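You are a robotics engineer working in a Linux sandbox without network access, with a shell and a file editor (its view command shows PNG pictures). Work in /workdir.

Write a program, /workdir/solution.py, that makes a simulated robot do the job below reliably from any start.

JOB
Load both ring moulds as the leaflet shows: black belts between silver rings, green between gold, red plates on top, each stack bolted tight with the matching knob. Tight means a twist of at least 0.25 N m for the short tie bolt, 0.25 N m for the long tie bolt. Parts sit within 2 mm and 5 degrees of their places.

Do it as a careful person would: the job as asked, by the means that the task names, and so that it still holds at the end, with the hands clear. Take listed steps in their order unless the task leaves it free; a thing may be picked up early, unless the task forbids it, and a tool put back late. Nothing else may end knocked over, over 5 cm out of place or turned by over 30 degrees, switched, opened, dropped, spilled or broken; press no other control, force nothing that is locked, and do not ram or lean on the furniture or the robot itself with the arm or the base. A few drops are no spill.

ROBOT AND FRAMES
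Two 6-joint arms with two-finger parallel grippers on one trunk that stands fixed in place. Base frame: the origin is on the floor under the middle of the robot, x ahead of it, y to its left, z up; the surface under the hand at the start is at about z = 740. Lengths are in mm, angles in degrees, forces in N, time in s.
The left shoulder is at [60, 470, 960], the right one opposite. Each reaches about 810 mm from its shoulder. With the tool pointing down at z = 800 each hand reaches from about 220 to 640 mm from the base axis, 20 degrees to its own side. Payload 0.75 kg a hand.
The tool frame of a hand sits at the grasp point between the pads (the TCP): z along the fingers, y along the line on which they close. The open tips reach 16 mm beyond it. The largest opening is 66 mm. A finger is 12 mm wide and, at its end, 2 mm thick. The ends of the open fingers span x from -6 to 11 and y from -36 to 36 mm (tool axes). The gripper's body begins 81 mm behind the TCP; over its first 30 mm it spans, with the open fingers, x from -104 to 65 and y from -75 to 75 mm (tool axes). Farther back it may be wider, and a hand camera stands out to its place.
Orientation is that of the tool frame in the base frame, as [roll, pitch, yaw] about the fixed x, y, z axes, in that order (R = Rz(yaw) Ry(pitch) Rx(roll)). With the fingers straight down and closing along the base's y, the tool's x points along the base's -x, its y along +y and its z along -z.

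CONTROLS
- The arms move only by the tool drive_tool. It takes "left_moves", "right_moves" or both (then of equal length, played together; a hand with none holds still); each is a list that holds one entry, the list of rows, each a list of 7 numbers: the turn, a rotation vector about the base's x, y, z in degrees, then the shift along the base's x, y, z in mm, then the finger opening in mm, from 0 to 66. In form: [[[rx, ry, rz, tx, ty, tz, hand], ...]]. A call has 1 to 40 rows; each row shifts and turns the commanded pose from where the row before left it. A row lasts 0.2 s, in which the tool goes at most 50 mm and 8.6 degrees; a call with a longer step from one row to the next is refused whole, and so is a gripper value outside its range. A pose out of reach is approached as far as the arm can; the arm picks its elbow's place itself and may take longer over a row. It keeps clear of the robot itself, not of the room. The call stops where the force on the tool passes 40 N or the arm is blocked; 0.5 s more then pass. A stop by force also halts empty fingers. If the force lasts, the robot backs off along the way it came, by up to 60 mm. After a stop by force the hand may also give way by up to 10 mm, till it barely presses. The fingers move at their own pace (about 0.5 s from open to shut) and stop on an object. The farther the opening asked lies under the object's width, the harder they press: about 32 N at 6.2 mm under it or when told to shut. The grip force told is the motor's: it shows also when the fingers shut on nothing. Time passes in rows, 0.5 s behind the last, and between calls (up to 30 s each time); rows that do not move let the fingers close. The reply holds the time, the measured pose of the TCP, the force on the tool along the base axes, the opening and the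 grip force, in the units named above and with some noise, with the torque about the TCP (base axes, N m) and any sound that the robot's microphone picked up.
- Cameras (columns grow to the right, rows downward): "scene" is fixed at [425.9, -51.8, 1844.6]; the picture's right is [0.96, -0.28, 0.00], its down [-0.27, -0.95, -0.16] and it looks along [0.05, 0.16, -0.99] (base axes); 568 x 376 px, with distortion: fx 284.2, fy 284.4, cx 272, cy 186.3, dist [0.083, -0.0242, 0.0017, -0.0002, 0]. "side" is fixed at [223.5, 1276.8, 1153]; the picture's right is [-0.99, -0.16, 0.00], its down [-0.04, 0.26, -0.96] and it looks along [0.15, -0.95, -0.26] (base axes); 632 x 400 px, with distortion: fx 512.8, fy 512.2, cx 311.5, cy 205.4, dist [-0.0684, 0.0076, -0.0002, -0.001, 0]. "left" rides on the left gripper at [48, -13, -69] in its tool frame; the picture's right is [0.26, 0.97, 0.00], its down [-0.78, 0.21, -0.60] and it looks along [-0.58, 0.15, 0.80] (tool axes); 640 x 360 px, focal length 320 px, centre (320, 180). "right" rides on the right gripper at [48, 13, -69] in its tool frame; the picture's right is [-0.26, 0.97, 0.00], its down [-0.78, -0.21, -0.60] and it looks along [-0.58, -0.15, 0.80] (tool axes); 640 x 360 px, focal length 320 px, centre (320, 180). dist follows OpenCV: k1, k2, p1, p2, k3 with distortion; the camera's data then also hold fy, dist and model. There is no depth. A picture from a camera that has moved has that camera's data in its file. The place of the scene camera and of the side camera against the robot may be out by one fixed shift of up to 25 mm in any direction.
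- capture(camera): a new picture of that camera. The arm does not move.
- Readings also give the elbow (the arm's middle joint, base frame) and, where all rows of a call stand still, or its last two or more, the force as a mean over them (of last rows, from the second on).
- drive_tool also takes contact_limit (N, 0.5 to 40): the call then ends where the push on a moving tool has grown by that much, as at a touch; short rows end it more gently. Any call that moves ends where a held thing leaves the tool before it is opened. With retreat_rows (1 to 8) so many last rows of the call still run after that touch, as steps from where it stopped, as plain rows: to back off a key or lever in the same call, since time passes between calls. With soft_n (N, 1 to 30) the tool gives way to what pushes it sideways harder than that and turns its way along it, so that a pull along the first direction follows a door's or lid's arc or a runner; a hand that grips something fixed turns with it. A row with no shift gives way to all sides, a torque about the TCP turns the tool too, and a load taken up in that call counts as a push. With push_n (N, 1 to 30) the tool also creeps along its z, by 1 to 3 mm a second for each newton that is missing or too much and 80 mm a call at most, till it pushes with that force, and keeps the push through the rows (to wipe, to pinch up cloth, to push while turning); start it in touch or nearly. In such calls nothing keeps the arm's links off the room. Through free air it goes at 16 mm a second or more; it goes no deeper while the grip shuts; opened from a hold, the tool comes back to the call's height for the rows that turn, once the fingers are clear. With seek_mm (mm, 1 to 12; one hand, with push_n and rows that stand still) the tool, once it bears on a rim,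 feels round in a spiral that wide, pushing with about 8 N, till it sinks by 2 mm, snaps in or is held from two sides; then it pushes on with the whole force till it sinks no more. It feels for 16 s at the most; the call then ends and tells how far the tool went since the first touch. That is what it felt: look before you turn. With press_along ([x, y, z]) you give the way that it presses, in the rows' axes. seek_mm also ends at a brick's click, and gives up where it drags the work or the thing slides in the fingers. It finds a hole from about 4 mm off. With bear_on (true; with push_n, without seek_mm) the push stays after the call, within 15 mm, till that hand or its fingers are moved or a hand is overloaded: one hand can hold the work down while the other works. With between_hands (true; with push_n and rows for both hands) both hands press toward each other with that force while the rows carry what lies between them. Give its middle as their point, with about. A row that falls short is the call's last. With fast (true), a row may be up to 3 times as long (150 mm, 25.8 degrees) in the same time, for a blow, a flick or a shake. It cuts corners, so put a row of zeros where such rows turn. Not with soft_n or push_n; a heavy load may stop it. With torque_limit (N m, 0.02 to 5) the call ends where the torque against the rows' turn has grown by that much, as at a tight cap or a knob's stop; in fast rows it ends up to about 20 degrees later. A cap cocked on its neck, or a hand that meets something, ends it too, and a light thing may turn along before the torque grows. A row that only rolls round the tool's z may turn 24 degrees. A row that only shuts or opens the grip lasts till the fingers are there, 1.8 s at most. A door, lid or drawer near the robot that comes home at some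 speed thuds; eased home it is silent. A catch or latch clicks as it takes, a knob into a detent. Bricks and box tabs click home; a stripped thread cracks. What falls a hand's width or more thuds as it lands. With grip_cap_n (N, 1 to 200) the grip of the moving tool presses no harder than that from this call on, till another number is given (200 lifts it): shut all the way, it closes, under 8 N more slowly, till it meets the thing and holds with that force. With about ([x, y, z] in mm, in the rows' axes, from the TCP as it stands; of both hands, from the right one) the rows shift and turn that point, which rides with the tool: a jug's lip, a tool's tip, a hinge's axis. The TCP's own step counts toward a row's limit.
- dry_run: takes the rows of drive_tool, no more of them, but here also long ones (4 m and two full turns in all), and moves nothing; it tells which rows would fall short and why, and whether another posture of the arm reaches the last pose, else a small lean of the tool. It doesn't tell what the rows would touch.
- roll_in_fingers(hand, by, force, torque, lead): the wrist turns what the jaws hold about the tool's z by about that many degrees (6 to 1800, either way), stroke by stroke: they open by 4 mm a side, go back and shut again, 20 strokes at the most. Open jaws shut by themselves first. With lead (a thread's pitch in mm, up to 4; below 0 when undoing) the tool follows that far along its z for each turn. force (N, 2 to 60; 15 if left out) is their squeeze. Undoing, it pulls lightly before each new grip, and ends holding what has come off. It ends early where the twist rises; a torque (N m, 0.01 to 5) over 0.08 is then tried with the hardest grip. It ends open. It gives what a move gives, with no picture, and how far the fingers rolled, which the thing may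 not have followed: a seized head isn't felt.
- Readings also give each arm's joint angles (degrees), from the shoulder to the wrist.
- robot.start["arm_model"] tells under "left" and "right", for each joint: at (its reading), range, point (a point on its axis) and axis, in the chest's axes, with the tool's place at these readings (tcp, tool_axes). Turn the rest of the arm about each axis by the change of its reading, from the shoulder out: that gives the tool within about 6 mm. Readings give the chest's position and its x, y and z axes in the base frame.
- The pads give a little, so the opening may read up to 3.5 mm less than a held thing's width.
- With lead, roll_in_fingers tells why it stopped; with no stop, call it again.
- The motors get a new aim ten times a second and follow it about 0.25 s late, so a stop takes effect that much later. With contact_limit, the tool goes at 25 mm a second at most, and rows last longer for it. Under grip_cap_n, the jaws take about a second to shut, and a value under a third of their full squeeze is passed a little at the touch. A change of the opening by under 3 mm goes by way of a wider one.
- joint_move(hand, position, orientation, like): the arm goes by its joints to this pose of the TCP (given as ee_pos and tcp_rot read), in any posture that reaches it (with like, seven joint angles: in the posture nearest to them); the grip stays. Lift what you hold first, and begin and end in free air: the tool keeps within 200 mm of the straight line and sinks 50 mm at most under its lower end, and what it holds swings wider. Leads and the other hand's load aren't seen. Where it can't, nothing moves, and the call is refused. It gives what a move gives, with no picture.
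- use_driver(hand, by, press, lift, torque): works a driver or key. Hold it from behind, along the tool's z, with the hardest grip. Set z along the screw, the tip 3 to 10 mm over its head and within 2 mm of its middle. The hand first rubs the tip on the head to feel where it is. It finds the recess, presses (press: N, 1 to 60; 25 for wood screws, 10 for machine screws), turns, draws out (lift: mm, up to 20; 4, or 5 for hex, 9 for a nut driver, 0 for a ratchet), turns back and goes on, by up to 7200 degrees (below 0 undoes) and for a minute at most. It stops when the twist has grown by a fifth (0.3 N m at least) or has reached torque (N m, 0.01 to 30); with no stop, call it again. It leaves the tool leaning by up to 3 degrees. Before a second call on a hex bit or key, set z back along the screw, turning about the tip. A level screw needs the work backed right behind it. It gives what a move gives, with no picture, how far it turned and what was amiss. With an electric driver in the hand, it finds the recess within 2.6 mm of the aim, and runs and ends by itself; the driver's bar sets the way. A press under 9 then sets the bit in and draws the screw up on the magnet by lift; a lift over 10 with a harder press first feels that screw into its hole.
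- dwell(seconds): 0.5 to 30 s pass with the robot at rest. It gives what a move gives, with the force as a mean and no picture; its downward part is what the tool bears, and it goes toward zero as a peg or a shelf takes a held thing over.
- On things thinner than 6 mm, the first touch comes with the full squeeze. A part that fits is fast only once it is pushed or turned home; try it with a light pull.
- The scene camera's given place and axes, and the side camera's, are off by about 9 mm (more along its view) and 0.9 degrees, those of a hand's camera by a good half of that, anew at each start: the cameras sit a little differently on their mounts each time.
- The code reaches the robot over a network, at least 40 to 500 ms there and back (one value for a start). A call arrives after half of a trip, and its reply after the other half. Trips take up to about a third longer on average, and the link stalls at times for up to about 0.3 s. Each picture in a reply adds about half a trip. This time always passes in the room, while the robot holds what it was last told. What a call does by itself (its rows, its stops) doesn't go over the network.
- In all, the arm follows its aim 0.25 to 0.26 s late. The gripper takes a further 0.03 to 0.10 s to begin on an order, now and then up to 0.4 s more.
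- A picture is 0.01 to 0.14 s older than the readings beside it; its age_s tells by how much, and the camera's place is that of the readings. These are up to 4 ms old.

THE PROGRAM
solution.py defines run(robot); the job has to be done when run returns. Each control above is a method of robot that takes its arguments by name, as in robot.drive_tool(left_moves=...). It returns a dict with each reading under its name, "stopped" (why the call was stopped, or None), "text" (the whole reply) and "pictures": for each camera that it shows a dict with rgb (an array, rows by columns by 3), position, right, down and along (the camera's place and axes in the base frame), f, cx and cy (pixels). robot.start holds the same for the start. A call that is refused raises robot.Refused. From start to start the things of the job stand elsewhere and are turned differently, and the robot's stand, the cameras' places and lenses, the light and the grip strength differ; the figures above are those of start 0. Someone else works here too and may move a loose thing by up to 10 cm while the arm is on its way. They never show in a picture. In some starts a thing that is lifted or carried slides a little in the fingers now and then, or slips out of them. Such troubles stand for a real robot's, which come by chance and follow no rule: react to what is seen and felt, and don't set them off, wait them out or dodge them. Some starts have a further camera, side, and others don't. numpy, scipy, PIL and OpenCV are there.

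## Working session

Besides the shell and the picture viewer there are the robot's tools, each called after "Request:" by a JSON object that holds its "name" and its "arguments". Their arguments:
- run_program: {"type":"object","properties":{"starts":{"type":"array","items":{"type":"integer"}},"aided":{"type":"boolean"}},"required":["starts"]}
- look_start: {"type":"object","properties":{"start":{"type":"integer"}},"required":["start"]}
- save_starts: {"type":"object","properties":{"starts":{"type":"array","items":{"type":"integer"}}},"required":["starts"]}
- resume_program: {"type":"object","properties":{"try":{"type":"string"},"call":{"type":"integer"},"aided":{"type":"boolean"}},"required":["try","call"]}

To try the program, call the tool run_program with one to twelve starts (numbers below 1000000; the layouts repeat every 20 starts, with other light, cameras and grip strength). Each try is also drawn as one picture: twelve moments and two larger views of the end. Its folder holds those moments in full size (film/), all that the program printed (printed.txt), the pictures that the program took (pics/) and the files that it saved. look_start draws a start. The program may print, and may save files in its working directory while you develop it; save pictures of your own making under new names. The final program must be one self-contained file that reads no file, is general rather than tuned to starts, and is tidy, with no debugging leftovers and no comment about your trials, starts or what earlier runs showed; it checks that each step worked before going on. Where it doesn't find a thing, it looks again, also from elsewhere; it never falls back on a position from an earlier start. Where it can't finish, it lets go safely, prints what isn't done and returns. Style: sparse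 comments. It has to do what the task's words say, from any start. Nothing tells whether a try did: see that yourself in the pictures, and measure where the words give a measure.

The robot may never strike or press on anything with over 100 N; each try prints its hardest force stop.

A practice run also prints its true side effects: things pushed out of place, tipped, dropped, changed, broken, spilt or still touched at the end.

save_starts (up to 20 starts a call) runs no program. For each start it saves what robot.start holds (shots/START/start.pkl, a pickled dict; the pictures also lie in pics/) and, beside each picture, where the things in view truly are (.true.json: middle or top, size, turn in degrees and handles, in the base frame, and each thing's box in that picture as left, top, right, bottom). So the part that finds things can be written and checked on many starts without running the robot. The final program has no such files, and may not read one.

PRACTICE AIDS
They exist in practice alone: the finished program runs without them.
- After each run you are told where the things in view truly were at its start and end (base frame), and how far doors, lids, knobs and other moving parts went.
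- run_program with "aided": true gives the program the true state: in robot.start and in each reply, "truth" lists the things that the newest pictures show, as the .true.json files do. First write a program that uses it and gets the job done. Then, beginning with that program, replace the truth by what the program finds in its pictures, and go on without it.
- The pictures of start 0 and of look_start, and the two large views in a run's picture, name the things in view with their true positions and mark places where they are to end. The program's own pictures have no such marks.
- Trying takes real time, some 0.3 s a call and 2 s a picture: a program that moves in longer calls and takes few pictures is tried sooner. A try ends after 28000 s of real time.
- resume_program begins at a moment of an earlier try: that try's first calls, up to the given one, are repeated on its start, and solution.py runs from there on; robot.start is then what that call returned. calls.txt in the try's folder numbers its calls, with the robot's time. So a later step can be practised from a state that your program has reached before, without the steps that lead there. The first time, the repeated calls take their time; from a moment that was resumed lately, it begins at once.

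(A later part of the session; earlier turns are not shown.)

```bash
cd /workdir; ls; ls src dev runs | head -100; wc -l src/* solution.py
```

```text
dev
pics
runs
shots
solution.py
src
start0
dev:
an1.py
an2.py
back.py
build.sh
cal1.pkl
cal1.py
cal2.py
exp_base.py
exp_servo.py
fing.pkl
fing.py
geo0.py
hook.py
knob.py
lib.py
m.py
mock.py
mont.py
moulds.py
pics.py
prof.py
show.py
stiff.py
tri.py
v.py
v0.py
v1.py

runs:
002_start0
003_start0
003_start4
003_start9
004_start9
005_start9
006_start9
007_start0
008_start0
009_start0
010_start0
010_start9
011_start0
011_start9
012_start9
013_start4
014_start0
014_start9
015_start0
015_start9
016_start0
016_start9
017_start0
017_start4
017_start9
018_start0
019_start0
020_start0

src:
a_geom.py
b_vision.py
c_arm.py
d_job.py
   173 src/a_geom.py
   246 src/b_vision.py
   226 src/c_arm.py
   546 src/d_job.py
  1240 solution.py
  2431 total
```

```bash
cd /workdir; cat src/a_geom.py src/c_arm.py
```

```text
"""Load two ring moulds with belts, rings and closing plates, and bolt them tight."""
from contextlib import suppress
from dataclasses import dataclass

import cv2
import numpy as np
from numpy.linalg import inv, norm
from scipy.optimize import least_squares
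from scipy.spatial.transform import Rotation

TABLE = 740.0
UP = np.array([0.0, 0.0, 1.0])


class Trouble(Exception):
    """A step did not work."""


# ---------------------------------------------------------------- geometry

def frame(shift=(0, 0, 0), turn=(0, 0, 0)):
    pose = np.eye(4)
    pose[:3, :3] = cv2.Rodrigues(np.radians(np.asarray(turn, float)))[0]
    pose[:3, 3] = shift
    return pose


def turn_between(start, end):
    return Rotation.from_matrix(end[:3, :3] @ start[:3, :3].T).as_rotvec(degrees=True)


def carry(pose, points):
    return np.asarray(points, float) @ pose[:3, :3].T + pose[:3, 3]


def unit(v):
    return v / np.maximum(norm(v, axis=-1, keepdims=True), 1e-9)


def lean(pose, axis=UP):
    return np.degrees(np.arccos(np.clip(pose[:3, 2] @ axis, -1, 1)))


def upright(pose):
    return frame(pose[:3, 3], UP * bearing(pose[:3, 0]))


def bearing(v):
    return np.degrees(np.arctan2(v[1], v[0]))


def wrap(angle, period=360):
    return (angle + period / 2) % period - period / 2


def ramp(x, zero, one):
    return np.clip((x - zero) / (one - zero), 0, 1)


def circle(radius, height, count=36):
    a = np.linspace(0, 2 * np.pi, count, endpoint=False)
    return np.c_[radius * np.cos(a), radius * np.sin(a), height + 0 * a]


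def lattice(spans, step):
    axes = [np.arange(-(s // step), s // step + 1) * step for s in spans]
    return np.stack(np.meshgrid(*axes, indexing="ij"), -1)


# ---------------------------------------------------------------- the parts

def screened(profile, points, eye):
    """Which points a turned body with this (radius, height) profile hides from the eye."""
    ray = unit(eye - points)
    points = points + 0.4 * ray
    rr, pr, pp = [(a[:, :2] * b[:, :2]).sum(1) for a, b in ((ray, ray), (points, ray), (points, points))]
    hidden = np.zeros(len(points), bool)
    for (r0, z0), (r1, z1) in zip(profile, profile[1:] + profile[:1]):
        if z0 == z1:
            t = (z0 - points[:, 2]) / (ray[:, 2] + 1e-9)
            r = np.sqrt(np.abs(rr * t * t + 2 * pr * t + pp))
            hidden |= (t > 0) & ((r - r0) * (r - r1) < 0)
            continue
        slope = (r1 - r0) / (z1 - z0)
        e, f = r0 + slope * (points[:, 2] - z0), slope * ray[:, 2]
        a, b, c = rr - f * f + 1e-9, pr - e * f, pp - e * e
        for sign in (1, -1):
            t = (sign * np.sqrt(np.abs(b * b - a * c)) - b) / a
            z = points[:, 2] + t * ray[:, 2]
            hidden |= (b * b > a * c) & (t > 0) & ((z - z0) * (z - z1) < 0)
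    return hidden


@dataclass(eq=False)
class Kind:
    name: str
    colour: str
    profile: list
    grip_at: tuple
    width: float
    opening: float

    @property
    def height(self):
        return max(z for _, z in self.profile)

    @property
    def soft(self):
        return "belt" in self.name

    def grip(self, tilt, side=1):
        """The part's frame in a tool that holds it, leaning outward by tilt."""
        return fingertips(tilt) @ frame(np.multiply(self.grip_at, [-1, -side, -1]))

    def edges(self, eye):
        """Points and tangents of the edges that show from the eye, in the part's frame."""
        points = np.vstack([circle(r, z, int(24 + 1.5 * r)) for r, z in self.profile])
        points = points[~screened(self.profile, points, eye)]
        return points, unit(np.cross(UP, points))


class Bolt(Kind):
    """A tie bolt; its frame lies under the hub, with x toward a lobe of the knob."""

    def __init__(self, name, colour, length):
        profile = [(0, -length), (3.7, -length), (3.7, 0), (10, 0), (10, 12), (19, 12), (19, 23), (0, 23)]
        super().__init__(name, colour, profile, (0, 0, 16.5), 36, 54)
        self.length = length

    def grip(self, tilt, side=1):
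        return frame((2.5, 0, 7), (0, 180 + tilt, 0)) @ frame(np.negative(self.grip_at))

    def edges(self, eye):
        hoop = circle(1, 0, 180)
        star = hoop * (18.1 + 1.9 * np.cos(np.radians(12 * np.arange(180))))[:, None]
        lines = [star[::2] + UP * 12, star[::2] + UP * 21.2, 0.9 * star[::2] + UP * 23.3,
                 circle(3.75, 23.5), circle(10, 0, 60)]
        for curve, low, high in ((star, 12.5, 21), (10 * hoop, 1, 12), (3.7 * hoop, 2 - self.length, 0)):
            facing = np.cross(np.gradient(curve, axis=0), eye - curve)[:, 2] > 0
            lines += [p + UP * np.arange(low, high, 1.2)[:, None] for p in curve[facing != np.roll(facing, 1)]]
        points, tangents = np.vstack(lines), unit(np.vstack([np.gradient(c, axis=0) for c in lines]))
        ray = unit(eye - points)
        enter = np.maximum(-points[:, 2:] / np.maximum(ray[:, 2:], 0.05), 0)
        x, y, z = (points[:, None] + ray[:, None] * (enter + np.arange(0.7, 42, 1.2))[..., None]).T
        lobes = (18 + 1.9 * np.cos(6 * np.arctan2(y, x))) * np.interp(z, [21.2, 23.3], [1, 0.9])
        shown = ~((np.hypot(x, y) < np.where(z < 12, 9.9, lobes)) & (z > 0) & (z < 23.3)).any(0)
        return points[shown], tangents[shown]


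def column(top, radius):
    """A solid that reaches down from a point, as (profile, pose)."""
    return [(0, -120), (radius, -120), (radius, 0), (0, 0)], frame(top)


def ring(colour, h):
    profile = [(22, 0), (29.5, 2.7), (29.5, 5.6), (21.9, 8.2), (21.9, h - 7.7), (20.8, h - 6.2), (13, h - 6.2),
               (13, h - 2.3), (11.5, h), (5.6, h), (4.5, h - 1.5), (4.5, 0)]
    return Kind(colour + " ring", colour, profile, (0, 0, h - 6.2), 26, 38)


def belt(colour, h):
    return Kind(colour + " belt", colour, [(22.5, 2.2), (28.5, 0.5), (28.5, h - 0.5), (22.5, h - 2.1)],
                (0, 25.5, h - 5.5), 6, 16)


SILVER, GOLD = ring("silver", 19), ring("gold", 24)
BLACK, GREEN = belt("black", 8), belt("green", 13)
PLATE = Kind("red plate", "red", [(22, 0), (29.5, 2.6), (29.5, 5.3), (22, 8), (22, 16.7), (21, 18), (5.7, 18),
                                  (4.5, 16.7), (4.5, 0)], (0, 0, 10), 44, 56)
SHORT, LONG = Bolt("short tie bolt", "black", 55), Bolt("long tie bolt", "green", 70.5)
LOOSE = (SILVER, GOLD, BLACK, GREEN, PLATE)


# ---------------------------------------------------------------- the arms

LINKS = np.array([[0, 0, 0], [59.55, 0, 300], [0, 0, 300], [0, 0, 0], [0, 0, 0], [0, 0, 199.8]])
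UPPER_ARM, FOREARM, KINK = norm(LINKS[1]), norm(LINKS[2]), bearing(LINKS[1, [2, 0]])
AXES = np.eye(3)[[2, 1, 1, 2, 1, 2]]
FINGERTIP = (8.5, 0, 16.2)


def fingertips(tilt):
    """A level frame in the tool, at the lowest corners of fingers that lean outward by tilt."""
    return frame(FINGERTIP, (0, 180 + tilt, 0))


def polar(q):
    """Bearing, reach and height of the wrist from the shoulder, then forearm roll, tilt and spin."""
    upper, fore = np.radians([q[1] + KINK, q[1] + q[2]])
    return np.array([q[0], UPPER_ARM * np.sin(upper) + FOREARM * np.sin(fore),
                     UPPER_ARM * np.cos(upper) + FOREARM * np.cos(fore), q[3], 180 - q[1] - q[2] - q[4], q[5]])


def joints(u):
    """The inverse of polar; a wrist that is too far out is drawn in."""
    turn, r, z, roll, tilt, spin = u
    r = min(r, np.sqrt(603 ** 2 - z * z))
    bend = np.arccos(np.clip((r * r + z * z - UPPER_ARM ** 2 - FOREARM ** 2) / (2 * UPPER_ARM * FOREARM), -1, 1))
    upper = np.arctan2(r, z) - np.arctan2(FOREARM * np.sin(bend), UPPER_ARM + FOREARM * np.cos(bend))
    upper, bend = np.degrees([upper, bend])
    return np.array([turn, upper - KINK, bend + KINK, roll, 180 - tilt - upper - bend, spin])


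def line(start, goal, speed):
    """Joint angles on the way from one posture to another, at so many millimetres a row."""
    a, b = polar(start), polar(goal)
    count = int(max(norm((b - a)[:3] * [(a[1] + 120) / 57, 1, 1]) / speed, abs(b - a)[3:].max() / 7)) + 1
    return [joints(u) for u in np.linspace(a, b, count + 1)[1:]]


def raised(q, by):
    return joints(polar(q) + [0, 0, by, 0, 0, 0])


def hand_points(opening):
    """Points on the lower side of a hand and its camera, in the tool frame."""
    slices = ((16, 8, 2), (0, 12, 9), (-14, 15, 15), (-28, 18, 22), (-40, 22, 27), (-55, 33, 34),
              (-81, 35, 75 - opening / 2))
    points = [(x, y, z) for z, half, out in slices for x in (-half, 0, half)
              for y in np.linspace(-1, 1, 7) * (opening / 2 + out)]
    points += [(x, y, z) for x, z in ((40, -72), (56, -62), (66, -78), (66, -110), (40, -150)) for y in (-24, 0, 24)]
    return np.array(points)


class Arm:
    def __init__(self, robot, hand):
        self.robot, self.hand = robot, hand
        self.side = 1 if hand == "left" else -1
        self.shoulder = np.array([60.0, 470 * self.side, 960])
        self.skew = np.eye(4)
        self.offset = np.zeros(6)
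        self.trim = np.zeros(6)
        self.opening = 66.0
        self.command = self.held = self.grip = None
        self.read(robot.start)
        self.mount = inv(self.flange(self.q)) @ camera_pose(robot.start["pictures"][hand])

    def chain(self, q):
        poses = [frame(self.shoulder)]
        for angle, axis, link in zip(q, AXES, LINKS):
            poses.append(poses[-1] @ frame(turn=axis * angle))
            poses[-1][:3, 3] += poses[-1][:3, :3] @ link
        return np.array(poses)

    def flange(self, q):
        return self.chain(q)[-1]

    def tool(self, q=None):
        return self.flange(self.q if q is None else q) @ self.skew

    def jacobian(self, q, point):
        poses = self.chain(q)[:-1]
        axes = np.einsum("nij,nj->ni", poses[:, :3, :3], AXES)
        return np.c_[np.radians(np.cross(axes, point - poses[:, :3, 3])), axes].T

    def aloft(self, turn, reach, tilt):
        """A posture high over the table, turned inward by turn."""
        return joints([-self.side * turn, reach, 170, self.offset[3], tilt, 0])

    def outward(self, point):
        return unit((point - self.shoulder) * [1, 1, 0])

    def solve(self, point, grip, swing=None, axis=UP):
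        """Joint angles that put the frame grip, which rides in the tool, on a point with its z along an axis.

        swing turns it about the upright, from the arm's own bearing; without it the forearm doesn't roll.
        """
        local = self.skew @ grip
        tilt = np.arctan2(-local[0, 2], -local[2, 2])
        along, _, below = (local[:3, 3] + LINKS[5]) @ frame(turn=(0, 180 + np.degrees(tilt), 0))[:3, :3]
        offset = point - self.shoulder
        q = joints([bearing(offset), norm(offset[:2]) - along, offset[2] - below, 0, np.degrees(tilt), 0])
        for _ in range(16):
            pose = self.tool(q) @ grip
            slopes = self.jacobian(q, pose[:3, 3])
            error = np.r_[point - pose[:3, 3], np.degrees(np.cross(pose[:3, 2], axis))]
            slopes[3:5] -= np.outer(axis[:2], axis @ slopes[3:])
            if swing is None:
                slopes[5], error[5] = np.eye(6)[3], self.offset[3] - q[3]
            else:
                error[5] = wrap(bearing(offset) + swing - bearing(pose[:3, 0]))
            if norm(error) < 0.01:
                least = [-170, -60, 24, -120, -100 if swing is None else 12, -120]
                fits = (least < q - self.offset) & (q - self.offset < [170, 70.5, 174, 120, 120, 120])
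                return q if fits.all() else None
            change = np.linalg.lstsq(slopes, error, rcond=None)[0]
            q = q + change * min(1, 20 / abs(change).max())
        return None

    def reach(self, point, grip, swing=None, axis=UP):
        q = self.solve(point, grip, swing, axis)
        if q is None:
            raise Trouble(f"the {self.hand} hand cannot reach {np.round(point).tolist()}")
        return q

    def read(self, reply):
        self.reply = reply
        self.gap = reply[self.hand + "_opening"]
        flip = -self.side
        q = np.array(reply[self.hand + "_joint angles"])[[0, 1, 3, 4, 5, 6]] * [flip, 1, 1, flip, 1, flip]
        turn = Rotation.from_euler("xyz", reply[self.hand + "_tcp_rot"], degrees=True).as_rotvec(degrees=True)
        told, pose = frame(reply[self.hand + "_ee_pos"], turn), self.flange(q)
        error = np.r_[(told - pose)[:3, 3], turn_between(pose, told), np.zeros(6)]
        slopes = np.vstack([self.jacobian(q, pose[:3, 3]), np.eye(6)])
        self.q = q + np.linalg.lstsq(slopes, error, rcond=None)[0] + self.offset

    def look(self):
        return View(self.robot.capture(camera=self.hand)["pictures"][self.hand], self)

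    def lever(self, q):
        return norm((self.flange(q)[:3, 3] - self.shoulder)[:2]) / 1000

    def rest(self, q):
        """The command under which the sagging joints stay at q."""
        return q - [0, 3.0 * self.lever(q) - 0.5, 0.43, 0, 0.16, 0] - self.trim - self.offset

    def friction(self, q):
        """By how much the command must lead each joint to move it."""
        return np.array([0.14, 1.55 * self.lever(q) - 0.05, 0.31, 0, 0.22, 0])

    def jump(self, q):
        """Go by the joints, which also makes the commanded pose known."""
        command = self.rest(q)
        pose = self.flange(command)
        flip = -self.side
        self.read(self.robot.joint_move(
            hand=self.hand, position=pose[:3, 3].tolist(),
            orientation=Rotation.from_matrix(pose[:3, :3]).as_euler("xyz", degrees=True).tolist(),
            like=np.insert(command * [flip, 1, 1, flip, 1, flip], 2, 0).tolist()))
        self.command = command

    def send(self, commands, openings=None):
        """Play joint commands, one to a row unless the step is too long for that."""
        rows, pose = [], self.flange(self.command)
        for command, opening in zip(commands, openings or [self.opening] * len(commands)):
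            end = self.flange(command)
            count = int(max(norm((end - pose)[:3, 3]) / 46, norm(turn_between(pose, end)) / 7.8)) + 1
            for q in np.linspace(self.command, command, count + 1)[1:]:
                end = self.flange(q)
                rows.append([*turn_between(pose, end).tolist(), *(end - pose)[:3, 3].tolist(), float(opening)])
                pose = end
            self.command, self.opening = command, opening
        for i in range(0, len(rows), 40):
            self.read(self.robot.drive_tool(**{self.hand + "_moves": [rows[i:i + 40]]}))
            if self.reply["stopped"]:
                self.command = self.q - self.offset
                raise Trouble(self.reply["stopped"])

    def follow(self, path, slack=0.02, learn=True, hold=2):
        """Run through joint angles, leading each joint by its friction, and leave them at rest."""
        goal, commands, sense = path[-1], [], np.zeros(6)
        for last, q in zip([self.q, *path], path):
            sense = np.where(abs(q - last) > slack, np.sign(q - last), sense)
            commands.append(self.rest(q) + sense * self.friction(q))
        self.send(commands + commands[-1:] * hold + [self.rest(goal)])
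        if learn:
            miss = np.clip(self.q - goal, -0.4, 0.4) * (sense * self.friction(goal) != 0)
            self.trim = np.clip(self.trim + 0.15 * miss, -0.8, 0.8)

    def settle(self, point, grip, swing=None, within=(1, 1, 1), tries=6, learn=True, axis=UP):
        """Bring grip to a point, to within so much outward, sideways and upward. Gives the miss."""
        goal = self.reach(point, grip, swing, axis)
        axes = frame(turn=UP * goal[0])[:3, :3]
        for attempt in range(tries + 1):
            miss = ((self.tool() @ grip)[:3, 3] - point) @ axes
            if attempt == tries or (abs(miss) <= within).all():
                return miss
            if abs(miss[2]) > within[2] or norm(miss) > 4:
                self.follow(line(self.q, goal, 10), [0.04, 0.05, 0.08, 1, 0.1, 1], learn)
                continue
            # Each call lands a little off at random, so joints that are right are left alone.
            slopes = axes.T @ self.jacobian(self.q, point)[:3]
            q = self.q.copy()
            for axis, joint in ((0, 4), (1, 0)):
                if abs(miss[axis]) > within[axis]:
                    q[joint] -= 0.8 * miss[axis] / slopes[axis, joint]
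            if abs(q[4]) < 20:
                q[[3, 5]] = goal[[3, 5]]
            self.follow([q], learn=False, hold=1)

    def swing(self, point, grip, goal, step):
        """Turn the hand about the upright through a point, by so many degrees a row."""
        start = wrap(bearing((self.tool() @ grip)[:3, 0]) - bearing(self.outward(point)))
        swings = np.linspace(start, goal, int(abs(goal - start) / step) + 2)[1:]
        self.follow([self.reach(point, grip, swing) for swing in swings], learn=False)

    def rise(self, by):
        self.follow(line(self.q, raised(self.q, by), 9), hold=0, learn=False)

    def shut(self):
        self.send([self.command], [0])

    def release(self, opening):
        """Take the strain off the joints, then open."""
        self.send([self.rest(self.q)] * 3, [self.opening, opening, opening])
        self.held = None

    def grips(self, kind):
        return max(kind.width - 5, 2) < self.gap < kind.width + 3
```

```bash
cd /workdir; cat src/b_vision.py
```

```text
# ---------------------------------------------------------------- vision

# Points of a finger in the tool frame; y counts outward from the pad.
FINGER_HULLS = (
    [(8.6, 0, 16.2), (8.6, 2.2, 16.2), (-1.6, 0, 16.2), (-1.6, 2.2, 16.2), (20, 26.5, -40), (20, 5.7, -40),
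     (-21.6, 5.7, -40), (-21.6, 26, -40), (-36, 9.7, -80), (-30, 40, -70)],
    [(19, 5.7, -36), (19, 25, -36), (33, 7.5, -54), (33, 33, -54), (30, 8, -64), (30, 35, -64), (0, 8, -64),
     (0, 35, -64)])
FINGER_OUTLINE = (((14.6, 15.16, -14), (9.32, 3.85, 12), 20), ((7, 0.05, 16.2), (1, 0.05, 16.2), 8),
                  ((-3.41, 0.57, 10), (-15.79, 4.03, -24), 20))


def on_finger(points, sign, opening):
    return (np.array(points, float) + [0, opening / 2, 0]) * [1, sign, 1]


def sample(image, pixels):
    maps = pixels.reshape(-1, pixels.shape[-2], 2).astype(np.float32)
    found = cv2.remap(image, maps[..., 0], maps[..., 1], cv2.INTER_LINEAR)
    return found.reshape(*pixels.shape[:-1], *image.shape[2:])


def camera_pose(picture):
    axes = Rotation.from_matrix(np.array([picture[k] for k in ("right", "down", "along")]).T)
    return frame(picture["position"], axes.as_rotvec(degrees=True))


class View:
    """One picture, of the scene camera or of the camera on an arm."""

    def __init__(self, picture, arm=None):
        self.rgb = np.asarray(picture["rgb"], np.uint8)
        self.focal, self.centre = picture["f"], np.array([picture["cx"], picture["cy"]]) - 0.5
        self.barrel = None if picture.get("dist") is None else picture["dist"][:2]
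        self.image = cv2.GaussianBlur(self.rgb.astype(np.float32), (0, 0), 0.6 if arm else 0.3)
        self.gx, self.gy = cv2.Sobel(self.image, -1, 1, 0) / 8, cv2.Sobel(self.image, -1, 0, 1) / 8
        self.colours = None
        self.camera = arm.tool() @ arm.mount if arm else camera_pose(picture)
        self.opening = arm.gap if arm else None
        hidden = np.zeros(self.rgb.shape[:2], np.uint8)
        hidden[[0, -1]] = hidden[:, [0, -1]] = 1
        for sign in (1, -1) if arm else ():
            for hull in FINGER_HULLS:
                corners = self.pixels(carry(inv(arm.mount), on_finger(hull, sign, arm.gap)))
                cv2.fillConvexPoly(hidden, cv2.convexHull(np.round(corners).astype(np.int32)), 1)
        self.free = 1 - cv2.dilate(hidden, np.ones((7, 7))).astype(np.float32)

    def pixels(self, local):
        flat = local[..., :2] / np.maximum(local[..., 2:], 1)
        if self.barrel is not None:
            r2 = np.minimum((flat ** 2).sum(-1, keepdims=True), 1.5)
            flat = flat * (1 + self.barrel[0] * r2 + self.barrel[1] * r2 ** 2)
        return flat * self.focal + self.centre

    def project(self, points):
        return self.pixels(carry(inv(self.camera), points))

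    def trace(self, local, points, tangents):
        at = self.pixels(carry(local, points))
        return at, unit(self.pixels(carry(local, points + 0.1 * tangents)) - at)[:, ::-1] * [1, -1]

    def colour(self, name):
        """How well each pixel fits a colour, judged against the blue of the table."""
        if self.colours is None:
            light = np.log(self.image + 10)
            red, green, blue = np.moveaxis(light, 2, 0)
            table = (blue - red > 0.15) & (blue - green > 0.04) & (green > 4.5)
            light = light - (np.median(light[table], 0) if table.sum() > 2000 else np.log([150, 180, 215]))
            warm, dull, bright = light[..., 0] - light[..., 1], light[..., 1] - light[..., 2], light.mean(2)
            c = {"gold": ramp(dull, 0.35, 0.55) * ramp(warm, 0, 0.15) * ramp(dull - warm, -0.1, 0.1),
                 "red": ramp(warm, 0.4, 0.6) * ramp(warm - dull, 0.1, 0.3),
                 "green": ramp(warm, -0.08, -0.2) * ramp(dull, 0.1, 0.22)}
            grey = (1 - c["gold"]) * (1 - c["red"]) * (1 - c["green"])
            c["black"] = grey * ramp(bright, -0.35, -0.6)
            c["silver"] = grey * ramp(warm + dull, 0.08, 0.18) * ramp(bright, -0.4, -0.15)
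            c["table"] = grey * ramp(abs(warm + dull), 0.2, 0.1) * ramp(bright, -0.5, -0.3)
            self.colours = {k: v.astype(np.float32) for k, v in c.items()}
        return self.colours[name]

    def chart(self, centre, span):
        """A level grid round a point, and a function giving a colour's share in a ring round each node."""
        grid = lattice((span + 50, span + 50, 0), 2)[:, :, 0] + centre
        at = self.project(grid)
        seen = sample(self.free, at)
        radius = norm(lattice((50, 50), 2), axis=-1)

        def share(colour, inner, outer, least=0.6):
            kernel = ((radius >= inner) & (radius <= outer)).astype(np.float32)
            kernel /= kernel.sum()
            found = cv2.filter2D(sample(self.colour(colour), at) * seen, -1, kernel)
            return (found / np.maximum(cv2.filter2D(seen, -1, kernel), least))[25:-25, 25:-25]
        return grid[25:-25, 25:-25], share

    def spot(self, kind, near, span, bare=0.2, ground="table"):
        """Rough places of parts at the height of a point, with a share of bare ground round them; clearest first."""
        rise = UP * (kind.height / 2 if kind.soft else 7)
        grid, share = self.chart(near + rise, span)
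        score = ramp(share(ground, 35, 42), bare, bare + 0.25) * (1 - share(kind.colour, 33, 38))
        if kind.soft:
            score *= share(kind.colour, 23.5, 27.5, 0.75) * (1 - share(kind.colour, 0, 17))
        else:
            score *= share(kind.colour, 20, 28, 0.75) * ramp(share(kind.colour, 0, 18), 0.3, 0.6)
        return [p - rise for p in peaks(grid, score)]

    def spot_knob(self, bolt, near, span):
        """Rough places of bolts that stand in sockets on the bare table."""
        colour = bolt.colour
        grid, share = self.chart(near + UP * (bolt.length + 17), span)
        _, below = self.chart(near, span)
        score = share(colour, 4, 14, 0.9) * (1 - share(colour, 24, 30)) * ramp(share("table", 28, 48), 0.4, 0.7)
        score *= ramp(below("table", 0, 20), 0.8, 0.3) * ramp(below("table", 32, 48), 0.4, 0.65)
        if colour != "green":
            score *= ramp(share("green", 0, 50), 0.09, 0.05)
        return [p - UP * 17 for p in peaks(grid, score, 0.45)]

    def match(self, at, normals, reach):
        """Distance along each normal to the likeliest edge, and that edge's strength."""
        t = np.arange(-2.5 * reach - 1, 2.5 * reach + 1.01, 0.5)
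        line = at[:, None] + t[:, None] * normals[:, None]
        gx, gy = sample(self.gx, line), sample(self.gy, line)
        nx, ny = normals[:, 0, None, None], normals[:, 1, None, None]
        across, along = norm(gx * nx + gy * ny, axis=2), norm(gx * ny - gy * nx, axis=2)
        mid = across[:, 2:-2]
        score = (np.sqrt(np.maximum(mid - 2 * along[:, 2:-2] - 2, 0)) * np.exp(-t[2:-2] ** 2 / 2 / reach ** 2)
                 * (mid >= across[:, 1:-3]) * (mid > across[:, 3:-1]) * (sample(self.free, line)[:, 2:-2] > 0.99))
        i, k = np.arange(len(at)), score.argmax(1)
        a, b, c = across[i, k], across[i, k + 2], across[i, k + 4]
        return t[k + 2] + np.clip(0.5 * (c - a) / np.maximum(2 * b - a - c, 1e-3), -0.5, 0.5), b * (score[i, k] > 0)

    def grain(self, blur):
        """Edge directions as doubled angles, so that clutter averages out."""
        strength = np.sqrt((self.gx ** 2 + self.gy ** 2).sum(2))
        weight = self.free / ((strength + 12) * strength + 1e-3)
        doubled = np.dstack([(self.gx ** 2 - self.gy ** 2).sum(2), 2 * (self.gx * self.gy).sum(2)])
        return cv2.GaussianBlur(doubled * weight[..., None], (0, 0), blur)

    def outline(self, kind, pose, behind=()):
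        """A part's edges that other solids don't hide, and how many there are without those solids."""
        eye = self.camera[:3, 3]
        points, tangents = kind.edges(carry(inv(pose), eye))
        shown = np.ones(len(points), bool)
        for profile, place in behind:
            shown &= ~screened(profile, carry(inv(place) @ pose, points), carry(inv(place), eye))
        shown[0] = True
        return points[shown], tangents[shown], len(points)

    def search(self, kind, pose, shifts, grain, behind):
        """The best of a pose's shifts, as (score, pose)."""
        points, tangents, count = self.outline(kind, pose, behind)
        points, tangents, local = points[::2], tangents[::2], inv(self.camera) @ pose
        nx, ny = self.trace(local, points, tangents)[1].T
        at = self.pixels(np.float32(carry(local, points)) + np.float32(shifts @ self.camera[:3, :3])[:, None])
        found = sample(grain, at)
        score = (found[..., 0] @ (nx * nx - ny * ny) + found[..., 1] @ (2 * nx * ny)) / count
        return score.max(), frame(shifts[score.argmax()]) @ pose

    def refine(self, kind, pose, give, behind):
        axis = pose[:3, 2]
        for reach in (3, 2, 2, 1.5, 1.5, 1, 1):
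            local = inv(self.camera) @ pose
            points, tangents, count = self.outline(kind, pose, behind)
            at, normals = self.trace(local, points, tangents)
            off, strength = self.match(at, normals, reach)
            slopes = np.array([((self.pixels(carry(local @ frame(e[:3], e[3:]), points)) - at) * normals).sum(1)
                               for e in np.eye(6) * 1e-3]) * 1e3
            weighted = slopes * np.minimum(strength / 15, 1) / (1 + (off / (0.7 * reach)) ** 2) ** 2
            stiff = np.array([0.02, 0.02, 0.02, 4 / give ** 2, 4 / give ** 2, 0.05])
            back = np.r_[0, 0, 0, np.degrees(np.cross(UP, axis @ pose[:3, :3]))]
            change = np.linalg.solve(weighted @ slopes.T + np.diag(stiff), weighted @ off + stiff * back)
            pose = pose @ frame(change[:3], change[3:])
        seen = sample(self.free, at[None])[0]
        return pose, (np.minimum(strength / 6, 1) * (abs(off) < 0.8)).sum() / max(seen.sum(), count / 2)

    def fit(self, kind, guesses, span=(5, 5, 4), give=2.0, behind=()):
        """The pose in which a part's edges lie best on the picture's, and the share that does."""
        step = 1.0 if max(span) <= 6 else 1.5
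        distance = max((inv(self.camera) @ guesses[0])[2, 3], 50)
        shifts, grain = lattice(span, step).reshape(-1, 3), self.grain(max(0.7, 0.55 * step * self.focal / distance))
        return self.best(kind, [self.search(kind, guess, shifts, grain, behind) for guess in guesses], give, behind)

    def best(self, kind, candidates, give, behind):
        candidates = sorted(candidates, key=lambda found: -found[0])[:12]
        fits = [self.refine(kind, pose, give, behind) for _, pose in candidates]
        return max(fits, key=lambda found: found[1], default=(None, 0))

    def tint(self, kind, pose):
        """The share of a part's rim that shows its colour."""
        at = self.project(carry(pose, circle(26, kind.height - 1.5 if kind.soft else 6.8)))[None]
        seen = sample(self.free, at)
        return (sample(self.colour(kind.colour), at) * seen).sum() / max(seen.sum(), 1)

    def hunt(self, kind, grounds, span, others=(), behind=()):
        """Like fit, for a part that has come down anyhow near one of some points, away from others."""
        candidates = []
        for ground in grounds:
            grid, share = self.chart(ground + UP * 10, span)
            likely = share(kind.colour, 0, 30) > 0.1
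            for other in others:
                likely &= norm((grid - other)[..., :2], axis=-1) > 25
            grain = self.grain(450 / norm(ground - self.camera[:3, 3]))
            for tilt in range(0, 50, 8) if likely.any() else ():
                for axis in circle(1, 0, min(1 + tilt * 3 // 4, 24)):
                    pose = frame(ground + UP * 0.38 * tilt, axis * tilt)
                    candidates.append(self.search(kind, pose, (grid[likely] - ground) * [1, 1, 0], grain, ()))
        return self.best(kind, candidates, 10, behind)


def peaks(grid, score, least=0.4):
    found = []
    while score.max() > least:
        found.append(grid[np.unravel_index(score.argmax(), score.shape)])
        score = score * (norm(grid - found[-1], axis=-1) > 45)
    return found


def fit_mount(views, nominal):
    """Where the camera sits on the hand, from the outlines of the fingers."""
    lines = []
    for view in views:
        parts = [(np.linspace(*on_finger([a, b], sign, view.opening), n), sign)
                 for sign in (1, -1) for a, b, n in FINGER_OUTLINE]
        lines.append((view, np.vstack([p for p, _ in parts]),
                      np.vstack([-sign * unit(np.gradient(p, axis=0)) for p, sign in parts])))
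    shifts = lattice((11, 11, 16), 1.0).reshape(-1, 3)
    score = 0
    for view, points, tangents in lines:
        light = cv2.GaussianBlur(np.clip(view.image.max(2), 30, 130), (0, 0), 1.5)
        outward = view.trace(inv(nominal), points, tangents)[1]
        at = view.pixels(np.float32(carry(inv(nominal), points) - shifts[:, None]))
        score = score + (sample(light, at + 3 * outward) - sample(light, at - 3 * outward)).mean(1)
    x = np.r_[shifts[score.argmax()], 0, 0, 0]
    stiff = np.array([0.03, 0.03, 0.02, 1.5, 1.5, 1.5])
    for reach in (4, 3, 2, 2, 1.5, 1, 1):
        normal, pull = np.diag(stiff), -stiff * x
        local, *nudged = [inv(nominal @ frame(v[:3], v[3:])) for v in (x, *(x + np.eye(6) * 1e-3))]
        for view, points, tangents in lines:
            at, normals = view.trace(local, points, tangents)
            view.free = np.pad(np.ones_like(view.free)[3:-3, 3:-3], 3)
            off, strength = view.match(at, normals, reach)
            slopes = np.array([((view.pixels(carry(m, points)) - at) * normals).sum(1) for m in nudged]) * 1e3
            weighted = slopes * np.minimum(strength / 30, 1) / (1 + (off / (0.4 * reach)) ** 2) ** 2
            normal, pull = normal + weighted @ slopes.T, pull + weighted @ off
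        x += np.linalg.solve(normal, pull)
    return nominal @ frame(x[:3], x[3:])
```

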